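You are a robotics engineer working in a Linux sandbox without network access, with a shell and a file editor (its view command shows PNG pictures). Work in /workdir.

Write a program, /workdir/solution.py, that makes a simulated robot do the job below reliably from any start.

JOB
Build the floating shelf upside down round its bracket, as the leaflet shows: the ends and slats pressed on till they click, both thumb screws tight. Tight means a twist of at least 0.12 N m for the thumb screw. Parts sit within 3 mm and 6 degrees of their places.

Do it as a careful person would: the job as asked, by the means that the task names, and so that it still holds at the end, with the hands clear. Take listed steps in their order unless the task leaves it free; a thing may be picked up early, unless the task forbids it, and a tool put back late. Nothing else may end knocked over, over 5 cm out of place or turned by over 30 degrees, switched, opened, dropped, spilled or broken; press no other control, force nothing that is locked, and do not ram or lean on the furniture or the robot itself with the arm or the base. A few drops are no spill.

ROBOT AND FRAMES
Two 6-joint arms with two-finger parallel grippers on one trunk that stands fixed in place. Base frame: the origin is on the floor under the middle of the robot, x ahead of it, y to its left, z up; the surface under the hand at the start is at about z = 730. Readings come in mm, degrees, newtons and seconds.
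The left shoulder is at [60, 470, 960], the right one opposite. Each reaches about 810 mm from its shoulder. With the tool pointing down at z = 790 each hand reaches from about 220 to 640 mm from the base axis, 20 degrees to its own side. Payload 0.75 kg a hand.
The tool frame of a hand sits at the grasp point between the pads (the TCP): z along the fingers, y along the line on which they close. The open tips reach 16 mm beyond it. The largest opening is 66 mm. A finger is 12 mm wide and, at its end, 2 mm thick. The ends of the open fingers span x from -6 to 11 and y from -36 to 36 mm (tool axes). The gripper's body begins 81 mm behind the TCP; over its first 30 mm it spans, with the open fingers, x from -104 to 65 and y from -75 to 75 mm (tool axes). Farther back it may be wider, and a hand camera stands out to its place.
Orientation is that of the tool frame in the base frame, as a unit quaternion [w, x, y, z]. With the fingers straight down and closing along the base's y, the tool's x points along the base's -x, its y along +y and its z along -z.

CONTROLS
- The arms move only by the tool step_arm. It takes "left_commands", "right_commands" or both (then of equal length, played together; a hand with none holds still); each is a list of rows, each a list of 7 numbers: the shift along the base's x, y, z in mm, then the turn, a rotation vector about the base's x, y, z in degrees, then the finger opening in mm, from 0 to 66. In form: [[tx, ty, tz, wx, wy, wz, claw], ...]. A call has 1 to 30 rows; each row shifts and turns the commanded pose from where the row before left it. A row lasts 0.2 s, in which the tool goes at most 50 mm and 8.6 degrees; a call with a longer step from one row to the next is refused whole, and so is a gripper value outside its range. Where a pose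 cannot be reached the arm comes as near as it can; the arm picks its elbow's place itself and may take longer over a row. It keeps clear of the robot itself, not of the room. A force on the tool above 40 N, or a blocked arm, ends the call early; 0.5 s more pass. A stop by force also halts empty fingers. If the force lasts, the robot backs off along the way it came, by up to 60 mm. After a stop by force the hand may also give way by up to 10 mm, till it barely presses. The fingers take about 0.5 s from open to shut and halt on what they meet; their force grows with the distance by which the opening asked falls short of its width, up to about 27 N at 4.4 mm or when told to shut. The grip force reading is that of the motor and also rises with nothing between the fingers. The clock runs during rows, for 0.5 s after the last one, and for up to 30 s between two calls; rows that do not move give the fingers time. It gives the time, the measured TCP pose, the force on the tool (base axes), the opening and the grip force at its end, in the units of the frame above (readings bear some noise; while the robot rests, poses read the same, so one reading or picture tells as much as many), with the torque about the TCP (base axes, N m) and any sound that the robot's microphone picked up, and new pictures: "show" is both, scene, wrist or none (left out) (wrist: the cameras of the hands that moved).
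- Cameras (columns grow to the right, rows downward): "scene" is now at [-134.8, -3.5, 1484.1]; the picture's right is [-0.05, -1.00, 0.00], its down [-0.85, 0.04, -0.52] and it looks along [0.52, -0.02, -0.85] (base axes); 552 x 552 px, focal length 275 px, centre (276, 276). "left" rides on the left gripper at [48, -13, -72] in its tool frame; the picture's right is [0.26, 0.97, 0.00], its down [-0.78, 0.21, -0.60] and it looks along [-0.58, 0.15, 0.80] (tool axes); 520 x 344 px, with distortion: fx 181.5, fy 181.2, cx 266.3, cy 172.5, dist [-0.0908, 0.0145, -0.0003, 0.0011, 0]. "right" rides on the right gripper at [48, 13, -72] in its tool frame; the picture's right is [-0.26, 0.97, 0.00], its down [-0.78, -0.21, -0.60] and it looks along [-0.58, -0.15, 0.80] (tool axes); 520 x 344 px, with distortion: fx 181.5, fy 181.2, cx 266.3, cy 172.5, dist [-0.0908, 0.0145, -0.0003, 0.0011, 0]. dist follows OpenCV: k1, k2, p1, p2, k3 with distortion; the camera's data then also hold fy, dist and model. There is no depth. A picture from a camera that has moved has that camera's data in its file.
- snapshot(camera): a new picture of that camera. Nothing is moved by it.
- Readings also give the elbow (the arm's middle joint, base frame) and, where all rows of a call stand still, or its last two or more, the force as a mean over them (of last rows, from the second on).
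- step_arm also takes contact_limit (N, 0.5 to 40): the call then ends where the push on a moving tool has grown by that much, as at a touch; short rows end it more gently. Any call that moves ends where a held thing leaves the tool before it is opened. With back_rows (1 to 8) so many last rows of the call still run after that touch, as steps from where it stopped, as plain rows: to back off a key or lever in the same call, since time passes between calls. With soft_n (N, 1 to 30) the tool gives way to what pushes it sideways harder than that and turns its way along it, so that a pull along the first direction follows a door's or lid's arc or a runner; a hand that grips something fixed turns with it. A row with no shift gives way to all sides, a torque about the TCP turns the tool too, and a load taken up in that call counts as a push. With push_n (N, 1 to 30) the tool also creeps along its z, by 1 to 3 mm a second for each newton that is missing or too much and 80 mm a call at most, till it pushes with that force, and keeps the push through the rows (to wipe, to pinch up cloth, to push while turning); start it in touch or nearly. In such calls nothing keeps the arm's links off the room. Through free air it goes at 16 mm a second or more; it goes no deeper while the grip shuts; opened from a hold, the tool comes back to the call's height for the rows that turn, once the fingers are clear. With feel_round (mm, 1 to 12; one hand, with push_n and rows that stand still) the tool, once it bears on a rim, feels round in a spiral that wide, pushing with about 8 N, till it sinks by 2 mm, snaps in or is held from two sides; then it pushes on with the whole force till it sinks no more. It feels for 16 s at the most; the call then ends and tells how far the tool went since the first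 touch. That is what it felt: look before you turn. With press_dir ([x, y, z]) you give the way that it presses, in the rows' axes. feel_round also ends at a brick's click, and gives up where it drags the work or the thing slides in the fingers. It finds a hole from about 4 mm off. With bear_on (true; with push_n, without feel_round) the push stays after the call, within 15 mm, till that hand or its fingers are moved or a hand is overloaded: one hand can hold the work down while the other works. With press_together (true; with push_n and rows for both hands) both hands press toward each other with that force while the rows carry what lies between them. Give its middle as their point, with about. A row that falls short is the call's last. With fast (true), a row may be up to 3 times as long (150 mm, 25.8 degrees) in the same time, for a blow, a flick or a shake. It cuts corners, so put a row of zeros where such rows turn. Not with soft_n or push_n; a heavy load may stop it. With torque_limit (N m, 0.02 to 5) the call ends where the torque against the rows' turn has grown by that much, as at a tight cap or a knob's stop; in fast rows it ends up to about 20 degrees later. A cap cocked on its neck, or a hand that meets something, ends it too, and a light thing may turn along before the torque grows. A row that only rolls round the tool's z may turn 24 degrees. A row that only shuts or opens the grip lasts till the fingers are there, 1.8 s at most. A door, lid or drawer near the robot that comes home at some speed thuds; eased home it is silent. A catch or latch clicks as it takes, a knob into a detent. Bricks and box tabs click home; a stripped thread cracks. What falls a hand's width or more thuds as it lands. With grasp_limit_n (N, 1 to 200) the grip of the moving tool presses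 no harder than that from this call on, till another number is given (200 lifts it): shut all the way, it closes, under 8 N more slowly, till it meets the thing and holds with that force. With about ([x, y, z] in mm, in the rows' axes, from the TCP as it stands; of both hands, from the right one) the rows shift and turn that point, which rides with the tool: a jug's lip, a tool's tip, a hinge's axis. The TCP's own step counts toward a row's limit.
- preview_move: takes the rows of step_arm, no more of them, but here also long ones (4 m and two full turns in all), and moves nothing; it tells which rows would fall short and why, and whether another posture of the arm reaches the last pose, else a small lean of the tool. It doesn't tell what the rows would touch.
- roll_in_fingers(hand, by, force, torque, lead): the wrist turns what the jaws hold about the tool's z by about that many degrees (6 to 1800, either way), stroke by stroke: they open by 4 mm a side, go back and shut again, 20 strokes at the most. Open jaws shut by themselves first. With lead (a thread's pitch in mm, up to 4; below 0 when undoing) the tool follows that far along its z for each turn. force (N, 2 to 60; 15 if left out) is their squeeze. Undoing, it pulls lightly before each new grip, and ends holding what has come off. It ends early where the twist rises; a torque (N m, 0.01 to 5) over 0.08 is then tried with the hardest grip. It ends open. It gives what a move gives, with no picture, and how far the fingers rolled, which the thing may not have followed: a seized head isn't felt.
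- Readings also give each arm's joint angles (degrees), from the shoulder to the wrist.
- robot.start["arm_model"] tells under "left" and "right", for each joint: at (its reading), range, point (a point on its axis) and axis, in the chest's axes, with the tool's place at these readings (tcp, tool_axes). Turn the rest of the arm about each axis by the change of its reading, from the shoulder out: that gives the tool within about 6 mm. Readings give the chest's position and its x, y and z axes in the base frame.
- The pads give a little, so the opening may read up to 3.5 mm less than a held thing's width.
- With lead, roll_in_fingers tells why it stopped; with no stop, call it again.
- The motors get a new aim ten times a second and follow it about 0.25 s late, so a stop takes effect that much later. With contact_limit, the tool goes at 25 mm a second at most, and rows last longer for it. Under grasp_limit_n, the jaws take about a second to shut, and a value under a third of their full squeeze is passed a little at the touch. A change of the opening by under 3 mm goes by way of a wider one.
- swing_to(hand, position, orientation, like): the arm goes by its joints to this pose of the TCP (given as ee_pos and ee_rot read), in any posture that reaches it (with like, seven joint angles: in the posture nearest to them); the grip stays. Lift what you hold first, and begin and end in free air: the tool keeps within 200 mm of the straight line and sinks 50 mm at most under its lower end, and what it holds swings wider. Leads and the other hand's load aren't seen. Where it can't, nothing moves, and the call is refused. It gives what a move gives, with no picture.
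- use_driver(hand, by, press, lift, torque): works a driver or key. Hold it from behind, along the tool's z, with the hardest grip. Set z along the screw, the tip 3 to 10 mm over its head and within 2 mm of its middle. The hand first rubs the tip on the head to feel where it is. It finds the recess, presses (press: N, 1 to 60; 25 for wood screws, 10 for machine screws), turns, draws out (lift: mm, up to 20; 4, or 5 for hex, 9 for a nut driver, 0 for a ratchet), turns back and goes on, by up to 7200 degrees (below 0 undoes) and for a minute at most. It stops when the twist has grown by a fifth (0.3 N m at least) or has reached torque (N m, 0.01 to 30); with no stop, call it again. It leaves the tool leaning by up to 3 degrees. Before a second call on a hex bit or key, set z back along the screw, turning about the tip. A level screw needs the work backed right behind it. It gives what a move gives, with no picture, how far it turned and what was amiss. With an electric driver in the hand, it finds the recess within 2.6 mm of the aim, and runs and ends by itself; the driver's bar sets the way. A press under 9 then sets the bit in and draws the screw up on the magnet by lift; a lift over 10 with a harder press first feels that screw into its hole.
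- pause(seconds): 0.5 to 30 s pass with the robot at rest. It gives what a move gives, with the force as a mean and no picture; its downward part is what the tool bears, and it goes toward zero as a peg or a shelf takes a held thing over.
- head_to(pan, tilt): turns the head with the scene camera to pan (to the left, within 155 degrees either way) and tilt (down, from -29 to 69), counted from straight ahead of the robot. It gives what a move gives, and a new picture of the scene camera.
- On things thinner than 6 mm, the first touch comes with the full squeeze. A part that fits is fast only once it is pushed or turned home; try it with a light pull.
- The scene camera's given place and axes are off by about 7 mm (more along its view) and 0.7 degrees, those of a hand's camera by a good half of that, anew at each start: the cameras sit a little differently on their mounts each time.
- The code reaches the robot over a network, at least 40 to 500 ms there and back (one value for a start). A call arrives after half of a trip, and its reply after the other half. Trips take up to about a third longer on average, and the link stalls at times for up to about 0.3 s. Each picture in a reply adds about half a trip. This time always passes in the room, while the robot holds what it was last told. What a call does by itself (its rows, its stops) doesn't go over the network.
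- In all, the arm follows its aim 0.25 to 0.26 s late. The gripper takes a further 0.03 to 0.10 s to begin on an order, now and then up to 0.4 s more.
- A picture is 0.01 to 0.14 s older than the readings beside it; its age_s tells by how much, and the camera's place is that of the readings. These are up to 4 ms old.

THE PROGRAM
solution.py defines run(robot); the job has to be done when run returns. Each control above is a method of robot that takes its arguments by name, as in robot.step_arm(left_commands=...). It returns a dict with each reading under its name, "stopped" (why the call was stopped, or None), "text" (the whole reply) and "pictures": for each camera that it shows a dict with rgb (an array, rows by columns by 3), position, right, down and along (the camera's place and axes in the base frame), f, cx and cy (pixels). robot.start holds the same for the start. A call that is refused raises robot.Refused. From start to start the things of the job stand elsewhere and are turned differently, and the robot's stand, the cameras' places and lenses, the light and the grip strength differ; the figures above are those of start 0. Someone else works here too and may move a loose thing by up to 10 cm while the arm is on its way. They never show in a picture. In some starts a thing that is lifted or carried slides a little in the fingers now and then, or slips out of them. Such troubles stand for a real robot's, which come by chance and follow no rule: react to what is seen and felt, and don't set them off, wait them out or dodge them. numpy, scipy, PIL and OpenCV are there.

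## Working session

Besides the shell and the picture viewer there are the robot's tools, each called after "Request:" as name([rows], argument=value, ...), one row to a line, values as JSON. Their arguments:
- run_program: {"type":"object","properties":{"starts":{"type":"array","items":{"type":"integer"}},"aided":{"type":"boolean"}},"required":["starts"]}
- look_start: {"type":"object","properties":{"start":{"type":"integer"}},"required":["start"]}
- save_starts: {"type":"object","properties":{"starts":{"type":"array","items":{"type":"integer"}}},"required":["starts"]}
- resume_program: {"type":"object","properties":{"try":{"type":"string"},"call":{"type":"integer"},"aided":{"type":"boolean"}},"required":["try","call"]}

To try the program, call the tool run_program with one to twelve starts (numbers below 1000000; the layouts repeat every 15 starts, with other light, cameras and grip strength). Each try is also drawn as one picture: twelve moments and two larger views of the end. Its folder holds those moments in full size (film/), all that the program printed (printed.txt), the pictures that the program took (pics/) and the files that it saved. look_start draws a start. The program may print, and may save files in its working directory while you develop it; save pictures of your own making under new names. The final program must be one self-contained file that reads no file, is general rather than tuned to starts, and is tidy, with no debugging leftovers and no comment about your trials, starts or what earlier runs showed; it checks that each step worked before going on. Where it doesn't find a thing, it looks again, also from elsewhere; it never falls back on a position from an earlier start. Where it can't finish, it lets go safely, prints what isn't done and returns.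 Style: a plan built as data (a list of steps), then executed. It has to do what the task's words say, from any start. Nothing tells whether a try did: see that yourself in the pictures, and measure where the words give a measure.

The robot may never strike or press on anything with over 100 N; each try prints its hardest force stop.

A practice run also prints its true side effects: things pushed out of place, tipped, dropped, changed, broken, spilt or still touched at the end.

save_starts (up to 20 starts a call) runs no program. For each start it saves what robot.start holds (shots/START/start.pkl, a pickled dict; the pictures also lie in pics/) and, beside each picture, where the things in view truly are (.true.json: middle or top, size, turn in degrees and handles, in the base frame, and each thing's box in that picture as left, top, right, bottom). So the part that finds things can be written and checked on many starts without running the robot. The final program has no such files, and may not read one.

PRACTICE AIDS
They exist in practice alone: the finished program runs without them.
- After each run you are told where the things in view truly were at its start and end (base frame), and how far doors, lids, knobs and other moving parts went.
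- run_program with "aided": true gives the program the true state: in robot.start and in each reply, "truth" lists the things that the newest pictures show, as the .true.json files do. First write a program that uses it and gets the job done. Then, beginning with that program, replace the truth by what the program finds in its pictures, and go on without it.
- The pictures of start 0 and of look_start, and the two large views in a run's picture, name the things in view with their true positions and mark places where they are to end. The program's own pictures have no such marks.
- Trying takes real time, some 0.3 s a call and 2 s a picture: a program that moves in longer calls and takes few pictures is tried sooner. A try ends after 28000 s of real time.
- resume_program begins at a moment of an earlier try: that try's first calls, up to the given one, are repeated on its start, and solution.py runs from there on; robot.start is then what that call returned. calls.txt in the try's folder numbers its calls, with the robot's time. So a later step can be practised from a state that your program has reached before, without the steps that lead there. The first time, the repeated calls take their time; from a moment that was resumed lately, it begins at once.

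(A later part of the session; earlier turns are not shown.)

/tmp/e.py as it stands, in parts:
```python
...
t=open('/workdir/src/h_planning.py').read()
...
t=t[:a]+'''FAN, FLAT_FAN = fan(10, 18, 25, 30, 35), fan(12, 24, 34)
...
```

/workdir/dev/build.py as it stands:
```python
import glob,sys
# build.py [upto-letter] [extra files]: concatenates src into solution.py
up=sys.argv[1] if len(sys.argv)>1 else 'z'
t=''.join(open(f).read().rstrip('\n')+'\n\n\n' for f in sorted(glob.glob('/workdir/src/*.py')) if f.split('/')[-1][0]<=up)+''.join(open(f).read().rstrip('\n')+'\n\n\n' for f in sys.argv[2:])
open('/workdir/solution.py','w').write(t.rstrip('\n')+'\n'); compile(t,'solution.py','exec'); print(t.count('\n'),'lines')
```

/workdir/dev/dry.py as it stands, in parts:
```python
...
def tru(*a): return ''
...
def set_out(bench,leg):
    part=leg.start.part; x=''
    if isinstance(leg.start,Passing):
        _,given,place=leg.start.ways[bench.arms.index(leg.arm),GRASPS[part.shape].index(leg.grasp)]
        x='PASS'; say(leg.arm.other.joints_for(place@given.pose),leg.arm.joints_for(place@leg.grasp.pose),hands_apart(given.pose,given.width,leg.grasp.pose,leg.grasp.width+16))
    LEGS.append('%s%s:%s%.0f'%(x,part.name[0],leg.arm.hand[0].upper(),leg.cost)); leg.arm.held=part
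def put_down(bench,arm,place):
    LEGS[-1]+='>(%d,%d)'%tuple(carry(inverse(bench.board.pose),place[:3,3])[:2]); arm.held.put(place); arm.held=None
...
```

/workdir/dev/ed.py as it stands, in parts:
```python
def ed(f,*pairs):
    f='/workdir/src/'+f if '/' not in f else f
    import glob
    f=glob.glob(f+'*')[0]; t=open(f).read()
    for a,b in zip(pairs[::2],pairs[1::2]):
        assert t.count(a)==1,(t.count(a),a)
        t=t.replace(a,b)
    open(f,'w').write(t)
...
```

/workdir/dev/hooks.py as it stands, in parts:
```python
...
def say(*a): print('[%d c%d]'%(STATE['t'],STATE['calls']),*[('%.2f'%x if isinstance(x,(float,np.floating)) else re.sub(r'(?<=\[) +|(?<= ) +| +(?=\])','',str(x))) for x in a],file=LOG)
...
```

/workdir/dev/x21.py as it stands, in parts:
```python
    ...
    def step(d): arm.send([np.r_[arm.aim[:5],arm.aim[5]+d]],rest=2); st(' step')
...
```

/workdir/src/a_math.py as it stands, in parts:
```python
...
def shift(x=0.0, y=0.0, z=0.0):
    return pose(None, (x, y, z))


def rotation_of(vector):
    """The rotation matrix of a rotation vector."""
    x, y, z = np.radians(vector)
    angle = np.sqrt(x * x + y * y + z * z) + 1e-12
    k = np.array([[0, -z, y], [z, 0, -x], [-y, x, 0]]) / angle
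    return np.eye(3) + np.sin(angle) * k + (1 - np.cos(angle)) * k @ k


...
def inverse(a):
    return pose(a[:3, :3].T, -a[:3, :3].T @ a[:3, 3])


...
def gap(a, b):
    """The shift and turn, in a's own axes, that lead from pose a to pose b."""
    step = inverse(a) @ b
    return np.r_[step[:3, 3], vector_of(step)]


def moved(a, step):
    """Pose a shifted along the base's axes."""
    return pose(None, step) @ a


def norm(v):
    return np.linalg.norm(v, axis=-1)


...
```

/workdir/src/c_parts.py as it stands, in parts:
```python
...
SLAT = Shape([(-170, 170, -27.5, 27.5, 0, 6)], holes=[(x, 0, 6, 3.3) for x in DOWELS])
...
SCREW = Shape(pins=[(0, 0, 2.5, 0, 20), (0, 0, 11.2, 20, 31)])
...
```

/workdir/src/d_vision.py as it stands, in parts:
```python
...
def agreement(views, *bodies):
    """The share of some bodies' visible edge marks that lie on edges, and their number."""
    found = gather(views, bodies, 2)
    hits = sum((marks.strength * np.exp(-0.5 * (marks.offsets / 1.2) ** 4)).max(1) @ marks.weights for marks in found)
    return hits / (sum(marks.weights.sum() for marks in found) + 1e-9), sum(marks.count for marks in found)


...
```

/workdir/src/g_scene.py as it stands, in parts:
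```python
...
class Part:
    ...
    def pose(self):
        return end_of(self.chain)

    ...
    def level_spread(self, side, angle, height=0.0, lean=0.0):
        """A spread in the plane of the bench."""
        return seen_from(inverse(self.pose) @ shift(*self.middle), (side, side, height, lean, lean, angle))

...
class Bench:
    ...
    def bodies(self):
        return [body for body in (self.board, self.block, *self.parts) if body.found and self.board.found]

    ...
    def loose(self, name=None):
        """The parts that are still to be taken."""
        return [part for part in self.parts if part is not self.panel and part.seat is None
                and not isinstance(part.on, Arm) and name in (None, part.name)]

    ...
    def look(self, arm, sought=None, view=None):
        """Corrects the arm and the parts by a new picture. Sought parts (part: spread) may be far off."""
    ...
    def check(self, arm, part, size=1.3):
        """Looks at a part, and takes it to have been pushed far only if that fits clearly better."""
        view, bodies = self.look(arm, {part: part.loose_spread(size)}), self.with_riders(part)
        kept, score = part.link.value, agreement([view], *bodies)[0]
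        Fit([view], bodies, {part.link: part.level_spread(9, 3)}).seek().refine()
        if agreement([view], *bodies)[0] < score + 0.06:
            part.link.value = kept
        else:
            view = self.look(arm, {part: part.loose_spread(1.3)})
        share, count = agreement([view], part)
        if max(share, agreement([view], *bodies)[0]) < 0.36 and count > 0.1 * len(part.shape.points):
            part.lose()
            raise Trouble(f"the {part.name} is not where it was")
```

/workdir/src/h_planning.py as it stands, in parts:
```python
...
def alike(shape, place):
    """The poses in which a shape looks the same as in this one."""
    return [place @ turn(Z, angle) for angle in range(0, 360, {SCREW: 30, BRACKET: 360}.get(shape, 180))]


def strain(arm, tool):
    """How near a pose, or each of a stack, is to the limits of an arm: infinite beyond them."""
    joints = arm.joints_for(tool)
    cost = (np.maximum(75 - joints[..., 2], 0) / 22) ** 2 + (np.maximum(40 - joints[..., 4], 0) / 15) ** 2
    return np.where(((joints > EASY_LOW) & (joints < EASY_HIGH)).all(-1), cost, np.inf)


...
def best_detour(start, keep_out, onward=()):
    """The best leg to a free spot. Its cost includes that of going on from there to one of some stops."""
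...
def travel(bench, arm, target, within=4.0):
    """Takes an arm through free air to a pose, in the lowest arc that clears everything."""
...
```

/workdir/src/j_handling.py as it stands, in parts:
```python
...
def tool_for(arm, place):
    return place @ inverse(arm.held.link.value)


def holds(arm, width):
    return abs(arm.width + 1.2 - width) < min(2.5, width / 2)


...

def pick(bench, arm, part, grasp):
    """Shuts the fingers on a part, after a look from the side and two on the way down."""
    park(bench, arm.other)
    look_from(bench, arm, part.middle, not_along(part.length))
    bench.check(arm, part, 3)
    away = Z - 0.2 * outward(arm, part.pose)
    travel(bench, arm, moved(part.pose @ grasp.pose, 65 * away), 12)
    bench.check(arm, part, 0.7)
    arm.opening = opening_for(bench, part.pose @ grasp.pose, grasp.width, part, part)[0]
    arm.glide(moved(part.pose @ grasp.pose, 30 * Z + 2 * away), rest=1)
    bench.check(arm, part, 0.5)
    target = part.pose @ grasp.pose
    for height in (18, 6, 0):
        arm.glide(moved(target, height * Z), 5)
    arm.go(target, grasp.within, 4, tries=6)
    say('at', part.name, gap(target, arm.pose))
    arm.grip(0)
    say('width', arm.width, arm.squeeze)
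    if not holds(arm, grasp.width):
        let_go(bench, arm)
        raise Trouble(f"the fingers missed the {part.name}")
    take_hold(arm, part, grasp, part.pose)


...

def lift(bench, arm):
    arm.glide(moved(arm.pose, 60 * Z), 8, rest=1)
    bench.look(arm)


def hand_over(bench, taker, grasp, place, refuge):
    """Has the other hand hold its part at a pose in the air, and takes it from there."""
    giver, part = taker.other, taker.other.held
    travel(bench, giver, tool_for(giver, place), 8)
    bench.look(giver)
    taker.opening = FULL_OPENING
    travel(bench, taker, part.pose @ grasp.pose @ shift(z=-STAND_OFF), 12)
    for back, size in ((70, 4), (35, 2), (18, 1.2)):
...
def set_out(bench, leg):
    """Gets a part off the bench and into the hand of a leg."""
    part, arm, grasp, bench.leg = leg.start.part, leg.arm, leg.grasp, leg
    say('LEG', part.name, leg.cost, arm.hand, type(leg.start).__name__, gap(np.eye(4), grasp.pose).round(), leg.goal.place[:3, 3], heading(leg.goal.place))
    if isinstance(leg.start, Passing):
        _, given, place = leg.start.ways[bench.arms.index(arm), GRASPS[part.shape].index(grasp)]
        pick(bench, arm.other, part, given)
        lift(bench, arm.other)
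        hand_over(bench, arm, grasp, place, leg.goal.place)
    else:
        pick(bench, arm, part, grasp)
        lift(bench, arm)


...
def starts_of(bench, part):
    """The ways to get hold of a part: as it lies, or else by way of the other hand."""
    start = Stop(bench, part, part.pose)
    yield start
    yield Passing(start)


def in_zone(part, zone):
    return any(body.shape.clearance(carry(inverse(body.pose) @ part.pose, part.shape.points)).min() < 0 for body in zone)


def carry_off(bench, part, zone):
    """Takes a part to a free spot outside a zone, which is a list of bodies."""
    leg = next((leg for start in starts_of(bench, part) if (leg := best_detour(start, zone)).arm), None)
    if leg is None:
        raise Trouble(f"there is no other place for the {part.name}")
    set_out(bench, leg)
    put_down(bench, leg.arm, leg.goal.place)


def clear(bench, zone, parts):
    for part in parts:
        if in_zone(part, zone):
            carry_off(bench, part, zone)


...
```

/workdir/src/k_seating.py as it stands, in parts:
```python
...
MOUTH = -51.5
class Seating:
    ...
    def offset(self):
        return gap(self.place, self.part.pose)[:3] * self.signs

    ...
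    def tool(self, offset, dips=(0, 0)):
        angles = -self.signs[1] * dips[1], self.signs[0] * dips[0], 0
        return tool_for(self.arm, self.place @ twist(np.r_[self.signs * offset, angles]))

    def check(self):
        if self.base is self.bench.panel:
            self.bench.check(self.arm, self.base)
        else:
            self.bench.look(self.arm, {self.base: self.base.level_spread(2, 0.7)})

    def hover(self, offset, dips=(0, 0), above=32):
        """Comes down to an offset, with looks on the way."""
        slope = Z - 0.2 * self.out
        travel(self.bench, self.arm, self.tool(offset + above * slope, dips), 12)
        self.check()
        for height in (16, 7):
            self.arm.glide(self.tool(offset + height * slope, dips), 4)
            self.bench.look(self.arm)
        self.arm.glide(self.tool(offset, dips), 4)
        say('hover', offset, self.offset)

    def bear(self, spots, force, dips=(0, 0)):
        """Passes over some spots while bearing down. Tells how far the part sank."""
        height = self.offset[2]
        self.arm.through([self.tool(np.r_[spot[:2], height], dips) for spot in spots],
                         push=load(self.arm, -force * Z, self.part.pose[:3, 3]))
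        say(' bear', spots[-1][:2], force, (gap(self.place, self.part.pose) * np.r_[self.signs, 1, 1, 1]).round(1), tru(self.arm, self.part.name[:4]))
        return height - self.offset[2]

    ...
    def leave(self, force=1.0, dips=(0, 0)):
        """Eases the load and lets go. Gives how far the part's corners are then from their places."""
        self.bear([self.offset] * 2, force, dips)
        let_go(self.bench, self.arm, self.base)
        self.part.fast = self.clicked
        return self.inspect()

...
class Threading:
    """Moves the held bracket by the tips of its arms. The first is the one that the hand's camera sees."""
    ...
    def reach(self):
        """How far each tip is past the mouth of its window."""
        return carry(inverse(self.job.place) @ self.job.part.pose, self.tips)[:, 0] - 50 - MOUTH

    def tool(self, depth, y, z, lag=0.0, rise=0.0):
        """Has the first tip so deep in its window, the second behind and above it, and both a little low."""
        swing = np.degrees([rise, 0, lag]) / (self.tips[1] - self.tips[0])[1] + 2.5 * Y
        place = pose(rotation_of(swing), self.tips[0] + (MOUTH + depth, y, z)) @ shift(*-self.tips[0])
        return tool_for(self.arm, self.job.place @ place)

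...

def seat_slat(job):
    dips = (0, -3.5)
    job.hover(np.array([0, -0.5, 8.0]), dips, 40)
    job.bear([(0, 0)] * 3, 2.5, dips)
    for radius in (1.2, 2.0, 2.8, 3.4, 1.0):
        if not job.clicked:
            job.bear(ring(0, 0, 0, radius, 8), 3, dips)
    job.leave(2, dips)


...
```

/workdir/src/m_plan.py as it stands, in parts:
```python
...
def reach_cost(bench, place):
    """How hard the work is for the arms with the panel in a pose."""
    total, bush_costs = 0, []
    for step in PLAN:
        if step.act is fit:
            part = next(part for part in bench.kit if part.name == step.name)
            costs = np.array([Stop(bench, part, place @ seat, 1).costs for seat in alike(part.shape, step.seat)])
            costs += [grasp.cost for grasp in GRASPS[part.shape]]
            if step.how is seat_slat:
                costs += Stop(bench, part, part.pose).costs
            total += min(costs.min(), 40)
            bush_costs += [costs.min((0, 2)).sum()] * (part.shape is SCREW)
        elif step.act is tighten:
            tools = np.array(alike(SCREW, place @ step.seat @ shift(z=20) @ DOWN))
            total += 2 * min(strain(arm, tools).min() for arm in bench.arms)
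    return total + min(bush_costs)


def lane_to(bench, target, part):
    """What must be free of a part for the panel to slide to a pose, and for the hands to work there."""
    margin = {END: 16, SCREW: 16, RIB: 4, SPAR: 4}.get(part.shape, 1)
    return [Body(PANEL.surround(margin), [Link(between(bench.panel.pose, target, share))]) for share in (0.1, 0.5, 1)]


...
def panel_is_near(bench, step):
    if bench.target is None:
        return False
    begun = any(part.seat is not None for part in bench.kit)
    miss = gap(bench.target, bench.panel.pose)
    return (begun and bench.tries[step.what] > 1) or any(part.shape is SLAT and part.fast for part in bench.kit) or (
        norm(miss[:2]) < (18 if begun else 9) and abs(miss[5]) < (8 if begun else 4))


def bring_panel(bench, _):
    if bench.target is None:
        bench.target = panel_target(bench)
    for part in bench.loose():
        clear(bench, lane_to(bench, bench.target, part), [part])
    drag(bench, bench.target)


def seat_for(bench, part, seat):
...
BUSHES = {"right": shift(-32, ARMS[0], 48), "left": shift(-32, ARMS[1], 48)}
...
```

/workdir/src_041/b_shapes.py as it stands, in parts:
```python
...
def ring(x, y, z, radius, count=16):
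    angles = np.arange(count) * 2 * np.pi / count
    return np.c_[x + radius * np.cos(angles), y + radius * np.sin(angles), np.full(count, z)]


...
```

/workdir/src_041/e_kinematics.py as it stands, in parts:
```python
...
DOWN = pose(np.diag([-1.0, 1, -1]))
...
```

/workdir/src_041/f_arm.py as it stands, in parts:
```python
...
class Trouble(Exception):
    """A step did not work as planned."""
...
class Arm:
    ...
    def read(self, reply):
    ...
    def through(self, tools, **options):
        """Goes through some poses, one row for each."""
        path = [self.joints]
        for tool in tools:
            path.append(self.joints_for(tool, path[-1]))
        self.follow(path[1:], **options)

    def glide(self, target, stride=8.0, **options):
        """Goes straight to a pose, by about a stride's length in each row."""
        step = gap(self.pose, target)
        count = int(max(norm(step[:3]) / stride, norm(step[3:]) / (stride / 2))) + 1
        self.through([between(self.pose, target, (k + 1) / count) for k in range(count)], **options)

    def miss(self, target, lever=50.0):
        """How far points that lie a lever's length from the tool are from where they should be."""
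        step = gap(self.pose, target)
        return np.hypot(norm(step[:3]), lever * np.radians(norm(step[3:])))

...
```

```bash
cd /workdir; cat dev/ed.py; cat > /tmp/e1.py <<'E'
exec(open('/workdir/dev/ed.py').read())
import re
p='/workdir/src/k_seating.py'; t=open(p).read()
a=t.index('    def tool(self, depth, y, z, lag=0.0, rise=0.0):'); b=t.index('def seat_slat(job):')
new='''    def tool(self, depth, y=0.0, z=0.0, lag=0.0, rise=0.0):
        """Has the first tip so deep in its window, and the second behind and above it.

        Both tips point a little down, so an upper corner leads and is caught by a window that it passes.
        """
        swing = np.degrees([rise, 0, lag]) / (self.tips[1] - self.tips[0])[1] + np.interp(depth, (10, 20), (4, 2.5)) * Y
        first = self.tips[0] + (MOUTH + depth, y * np.sign(self.tips[0, 1]), z - 0.03 * max(depth, 0))
        return tool_for(self.arm, self.job.place @ pose(rotation_of(swing), first) @ shift(*-self.tips[0]))

    def rub(self, start, end, count):
        """Goes from one set of the tool's measures to another, wagging from side to side."""
        for depth, y, *rest in np.linspace(start, end, count):
            self.arm.through([self.tool(depth, y + side, *rest) for side in (0.7, -0.7, 0)], push=np.zeros(6))

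    def goes_in(self, tip, least, tool):
        self.arm.glide(tool, 1.5, push=np.zeros(6))
        self.job.check()
        say('bracket', tip, self.reach, gap(self.job.place, self.job.part.pose), tru(self.arm, 'bracket', 'panel'))
        return self.reach[tip] > least

    def first_tip(self, y):
        """Rubs the first tip up the spar's face. Tells whether it has found its window."""
        for depth, z in ((-9, 4), (-4, -3)):
            self.arm.glide(self.tool(depth, y - 2, z, 9, 2), 3)
            self.job.check()
        self.rub((-0.5, y - 2, -3, 9, 2), (3.5, y + 1.2, 2, 9, 2), 9)
        return self.goes_in(0, 4, self.tool(8, y, 0, 9, 2))

    def second_tip(self, y, sweep):
        """Rubs the second tip up the spar's face, while the first stays in its window."""
        self.arm.glide(self.tool(8, y, 0, 11, -sweep), 2, push=np.zeros(6))
        self.rub((10, y, 0, 9.5, -sweep), (10, y, 0, 5.5, sweep - 1), 2 * sweep + 1)
        return self.goes_in(1, 2.2, self.tool(12, y, 0, 5)) and self.goes_in(1, 8, self.tool(18, 0, 0, 2))

    def slides_home(self):
        for x in (-25, -17, -9, -3, 0, 0, 0, 0):
            if x or abs(self.job.offset[0]) > 0.7:
                self.arm.glide(self.tool(x - MOUTH), 2)
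                self.job.check()
                say('slide', x, gap(self.job.place, self.job.part.pose), tru(self.arm, 'bracket', 'panel'))
            if self.reach.min() + MOUTH < x - 7:
                break
        return self.reach.min() + MOUTH > -3


def seat_bracket(job):
    """Feels for the spar's windows with one tip after the other, and slides the bracket in."""
    arm, bracket = job.arm, Threading(job)
    job.arrive(bracket.tool(-14, 0, 25, 9, 2))
    try:
        if not any(bracket.first_tip(y) and (bracket.second_tip(y, 5) or bracket.second_tip(-y, 7)) and bracket.slides_home()
                   for y in (0, 1, -1, 0.5, 2, -2)):
            raise Trouble("the bracket's arms did not go through the windows")
    except Trouble:
        if holds(arm, job.part.grasp.width):
            arm.glide(bracket.tool(-12), 3)
        raise
    job.leave()


'''
open(p,'w').write(t[:a]+new+t[b:])
ed('k_','''    def hover(self, offset, dips=(0, 0), above=32):
        """Comes down to an offset, with looks on the way."""
        slope = Z - 0.2 * self.out
        travel(self.bench, self.arm, self.tool(offset + above * slope, dips), 12)
        self.check()
        for height in (16, 7):
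            self.arm.glide(self.tool(offset + height * slope, dips), 4)
            self.bench.look(self.arm)
''','''    def arrive(self, tool):
        travel(self.bench, self.arm, tool, 10)
        check_grip(self.part, self.check())

    def hover(self, offset, dips=(0, 0), above=32):
        """Comes down to an offset, with looks on the way."""
        slope = Z - 0.2 * self.out
        self.arrive(self.tool(offset + above * slope, dips))
        for height in (16, 7):
            self.arm.glide(self.tool(offset + height * slope, dips), 4)
            self.check()
''','''        if self.base is self.bench.panel:
            self.bench.check(self.arm, self.base)
        else:
            self.bench.look(self.arm, {self.base: self.base.level_spread(2, 0.7)})
''','''        if self.base is self.bench.panel:
            return self.bench.check(self.arm, self.base)
        return self.bench.look(self.arm, {self.base: self.base.level_spread(2, 0.7)})
''','''            job.bear(ring(0, 0, 0, radius, 8), 3, dips)
    job.leave(2''','''            job.bear(ring(0, 0, 0, radius, 8) - job.out, 3, dips)
    job.leave(2''')
ed('g_','''            raise Trouble(f"the {part.name} is not where it was")
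''','''            raise Trouble(f"the {part.name} is not where it was")
        return view
''')
ed('j_','''def lift(bench, arm):
    arm.glide(moved(arm.pose, 60 * Z), 8, rest=1)
    bench.look(arm)
''','''def lift(bench, arm):
    arm.glide(moved(arm.pose, 60 * Z), 8, rest=1)
    return bench.look(arm)


def check_grip(part, view):
    """Gives up a hold in which a part has swung or slid far. Setting it down brings it back."""
    share, count = agreement([view], part)
    if share < 0.35 and count > 80:
        part.link.value = inverse(part.grasp.pose)
        raise Trouble(f"the {part.name} has shifted in the fingers")
''','''        lift(bench, arm.other)
        hand_over''','''        check_grip(part, lift(bench, arm.other))
        hand_over''','''        pick(bench, arm, part, grasp)
        lift(bench, arm)
''','''        pick(bench, arm, part, grasp)
        check_grip(part, lift(bench, arm))
''')
ed('m_','''            bush_costs += [costs.min((0, 2)).sum()] * (part.shape is SCREW)
        elif step.act is tighten:
            tools = np.array(alike(SCREW, place @ step.seat @ shift(z=20) @ DOWN))
            total += 2 * min(strain(arm, tools).min() for arm in bench.arms)
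    return total + min(bush_costs)
''','''            bush_costs += [costs.min((0, 2)).sum()] * (part.shape is SCREW)
    return total + min(bush_costs) + 2 * winding_cost(bench, place)


def winding_cost(bench, place):
    """The strain of holding the tool straight over each thumb screw, with the panel in a pose."""
    tools = [np.array(alike(SCREW, place @ bush @ shift(z=20) @ DOWN)) for bush in BUSHES.values()]
    return sum(min(strain(arm, each).min() for arm in bench.arms) for each in tools)
''','''    return (begun and bench.tries[step.what] > 1) or any(part.shape is SLAT and part.fast for part in bench.kit) or (
        norm(miss[:2]) < (18 if begun else 9) and abs(miss[5]) < (8 if begun else 4))
''','''    if (begun and bench.tries[step.what] > 2) or any(part.shape is SLAT and part.fast for part in bench.kit):
        return True
    return norm(miss[:2]) < 9 + 9 * begun and abs(miss[5]) < 4 + 4 * begun and winding_cost(bench, bench.panel.pose) < np.inf
''','''    for part in bench.loose():
        clear(bench, lane_to(bench, bench.target, part), [part])
    drag''','''    for part in bench.loose():
        lane = lane_to(bench, bench.target, part)
        if in_zone(part, lane) and (leg := way_out(bench, part, lane)):
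            move(bench, leg)
    drag''')
ed('j_','''def carry_off(bench, part, zone):
    """Takes a part to a free spot outside a zone, which is a list of bodies."""
    leg = next((leg for start in starts_of(bench, part) if (leg := best_detour(start, zone)).arm), None)
    if leg is None:
        raise Trouble(f"there is no other place for the {part.name}")
    set_out(bench, leg)
    put_down(bench, leg.arm, leg.goal.place)
''','''def way_out(bench, part, zone):
    """A leg that takes a part to a free spot outside a zone, which is a list of bodies."""
    return next((leg for start in starts_of(bench, part) if (leg := best_detour(start, zone)).arm), None)


def move(bench, leg):
    set_out(bench, leg)
    put_down(bench, leg.arm, leg.goal.place)


def carry_off(bench, part, zone):
    if not (leg := way_out(bench, part, zone)):
        raise Trouble(f"there is no other place for the {part.name}")
    move(bench, leg)
''')
E
python /tmp/e1.py; cat dev/dry.py | head -60
```

```text
def ed(f,*pairs):
    f='/workdir/src/'+f if '/' not in f else f
    import glob
    f=glob.glob(f+'*')[0]; t=open(f).read()
    for a,b in zip(pairs[::2],pairs[1::2]):
        assert t.count(a)==1,(t.count(a),a)
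        t=t.replace(a,b)
    open(f,'w').write(t)
def fn(f,name,new,end=None):
    "replaces a top-level def/class or (indented) method by name"
    import glob,re
    f=glob.glob('/workdir/src/'+f+'*')[0]; t=open(f).read()
    m=list(re.finditer(r'^( *)(def|class) %s\b'%name,t,re.M)); assert len(m)==1,(name,len(m)); m=m[0]
    e=re.compile(r'\n\n+ {0,%d}\S'%len(m[1])).search(t,m.end())
    while e and len(m[1])==0 and t[e.start():e.end()].count('\n')<3: e=re.compile(r'\n\n+\S').search(t,e.end())
    open(f,'w').write(t[:m.start()]+new.strip('\n')+(t[e.start():] if e else '\n'))
exec(open('/workdir/dev/lib.py').read())
import json
def tru(*a): return ''
def true_part_pose(x):
    n=x['name']; c=np.array(x['centre'],float); nm,sh=[(a,b) for a,b,_ in KIT if a in n][0]
    R=turn(Z,x['yaw']+(90 if sh in (RIB,END,PANEL,BRACKET) else 0))
    if x['tilt']:
        if sh is SCREW: R=turn(Z,TILTWAY(c))@turn(Y,x['tilt'])
        elif sh is BRACKET: R=R@turn(Y,x['tilt'])
        elif sh is RIB: R=turn(Z,-90)@turn(X,90)
        else: R=R@turn(X,90)
    return nm,shift(*c)@R@shift(*-(sh.low+sh.high)/2)
def fake(s,noise=0):
    f=glob.glob(f'shots/{s}/**/*scene*.true.json',recursive=True)
    th=json.load(open(f[0])); th=th if isinstance(th,list) else th.get('things',th)
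    st=pickle.load(open(f'shots/{s}/start.pkl','rb'))
    class R: start=st
    b=Bench(R); bd=[x for x in th if 'board' in x['name']][0]; b.board.put(shift(*bd['centre'][:2],739)@turn(Z,bd['yaw']+90))
    b.block.put(b.board.pose@BLOCK_PLACE)
    global TILTWAY
    TILTWAY=lambda c: 180 if c[0]-bd["centre"][0]>170 else 270
    for x in th:
        if any(a in x['name'] for a,*_ in KIT):
            nm,P=true_part_pose(x); b.missing(nm)[0].put(P)
    b.surveyed=True; return b
LEGS=[]
def set_out(bench,leg):
    part=leg.start.part; x=''
    if isinstance(leg.start,Passing):
        _,given,place=leg.start.ways[bench.arms.index(leg.arm),GRASPS[part.shape].index(leg.grasp)]
        x='PASS'; say(leg.arm.other.joints_for(place@given.pose),leg.arm.joints_for(place@leg.grasp.pose),hands_apart(given.pose,given.width,leg.grasp.pose,leg.grasp.width+16))
    LEGS.append('%s%s:%s%.0f'%(x,part.name[0],leg.arm.hand[0].upper(),leg.cost)); leg.arm.held=part
def put_down(bench,arm,place):
    LEGS[-1]+='>(%d,%d)'%tuple(carry(inverse(bench.board.pose),place[:3,3])[:2]); arm.held.put(place); arm.held=None
def drag(bench,t):
    leg=best_leg(Stop(bench,bench.panel,bench.panel.pose),Stop(bench,bench.panel,t,lift=80)); LEGS.append('DRAG%d:%.0f'%(round(gap(bench.board.pose,t)[1]),leg.cost)); bench.panel.put(t)
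if __name__=='__main__':
  for s in [int(a) for a in sys.argv[1:] if a[0]!='-']:
    b=fake(s); t=time.process_time(); LEGS.clear()
    try:
        while (step:=next_step(b)):
            if step.act is fit:
                arm,seat=fetch(b,step.name,step.seat,step.lift); p=arm.held; arm.held=None; p.put(b.panel.pose@seat@shift(z=-20*(p.shape is SCREW)),b.panel); p.seat=step.seat; p.fast=True
            else: step.act(b,step)
    except Trouble as e: LEGS.append('TROUBLE '+str(e))
    print(s,'%.0fs'%(time.process_time()-t),*LEGS,flush=True)
```

```bash
cd /workdir; export OMP_NUM_THREADS=1 OPENBLAS_NUM_THREADS=1; python dev/build.py z dev/hooks.py; python -m pyflakes solution.py 2>/dev/null | head; (timeout 500 python dev/dry.py 0 1 2 3 4 5 6 7 > /tmp/d1.txt 2>&1 &  timeout 500 python dev/dry.py 8 9 10 11 12 13 14 > /tmp/d2.txt 2>&1; wait); cat /tmp/d1.txt /tmp/d2.txt | grep -v '^\[' | cut -c1-230
```

```text
2804 lines
0 19s t:L4>(144,295) DRAG5:3 r:L5>(-112,32) r:R1 r:L3 r:L1 s:L3 e:L5>(-112,0) e:R1 e:L1 b:R2 p:R2 d:R1 t:L5 t:L1
1 14s r:L2>(-112,0) t:L3>(144,295) DRAG-30:3 r:R1 r:L1 r:L1 s:L2 e:L5>(-112,16) e:R1 e:L1 b:L2 p:R4 d:R2 t:L2 t:L1
2 18s t:L3>(144,355) DRAG-30:8 r:L5>(-112,0) r:R1 r:L3 r:L1 s:L4 e:L5>(-112,0) e:R1 e:L1 b:R2 p:R4 d:R2 t:L7 t:L2
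3 12s r:L2>(-112,0) DRAG-30:8 r:R1 r:L3 r:L1 s:L4 e:L5>(-112,16) e:R1 e:L1 b:R2 p:R4 d:R2 t:L6 t:L2
4 32s e:L2>(-48,208) DRAG-30:8 r:L5>(-112,16) r:R1 r:L3 r:L1 PASSs:L23>(-16,304) s:L4 e:L4>(-112,16) e:R1 e:L1 b:R2 p:R4 d:R2 t:L6 t:L2
5 28s r:L2>(-112,272) DRAG-30:8 PASSr:L16>(-112,16) r:R1 r:L3 r:L1 s:L4 e:L5>(-112,0) e:R1 e:L1 b:R2 p:R4 d:R2 t:L6 t:L2
6 36s DRAG35:4 r:L5>(-112,32) r:R1 r:L5>(-112,32) r:R1 r:L2 s:L5 e:L6>(-112,16) e:R1 e:L1 b:R2 p:R3 d:R2 t:L5>(-16,144) t:R2 t:L1
7 46s b:R5>(-104,27) DRAG35:4 r:L5>(-112,48) r:R1 r:L6>(-112,32) r:R1 r:L2 s:L5 e:L5>(-112,48) e:R1 e:L1 b:R2 p:R3 d:R2 t:L6>(-16,144) t:R2 t:L8
8 35s t:L5>(144,355) t:L6>(144,295) DRAG-30:3 r:L5>(-96,176) r:R1 r:L5>(-112,176) r:R1 r:L5>(-160,304) r:R2 s:R5 e:L4>(-112,240) e:R1 e:L3 b:R2 p:R1 d:R1 t:L8>(-15,79) t:R1 t:L4
9 5s e:R2>(-112,-16) DRAG35:2 r:R2 r:L5 r:L2 s:L4 e:R1 e:L1 b:R2 p:R2 d:R1 t:L7 t:L2
10 46s b:R6>(-104,-27) DRAG-30:8 r:L5>(-112,0) r:R1 r:L3 r:L2 s:L4 e:L5>(-112,-16) e:R1 e:L1 b:R2 p:R4 d:R2 PASSt:R9 t:L1
11 54s DRAG35:2 r:L5>(-112,32) r:R1 r:L5 r:L2 s:L4 e:L5>(-160,240) e:R1 e:L1 b:R2 p:R2 d:R1 PASSt:R9 t:L2
12 22s DRAG5:6 r:L5>(-112,32) r:R1 r:L7 r:L2 s:L5 e:L5>(-112,0) e:R1 e:L1 b:R2 p:R4 d:R2 t:L7 t:L1
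13 21s s:L5>(32,272) DRAG55:4 r:R1 r:L7 r:L2 s:L5 e:L6>(-96,192) e:R2 e:L1 b:R2 p:R4 d:R2 t:L7 t:L2
14 56s t:L2>(144,295) e:L2>(32,304) t:L3>(144,355) DRAG5:3 PASSr:R16>(-112,16) r:R1 r:L3 r:L1 s:L3 e:L5>(-112,0) e:R1 e:L1 b:R2 p:R2 d:R1 t:L6 t:L1
```

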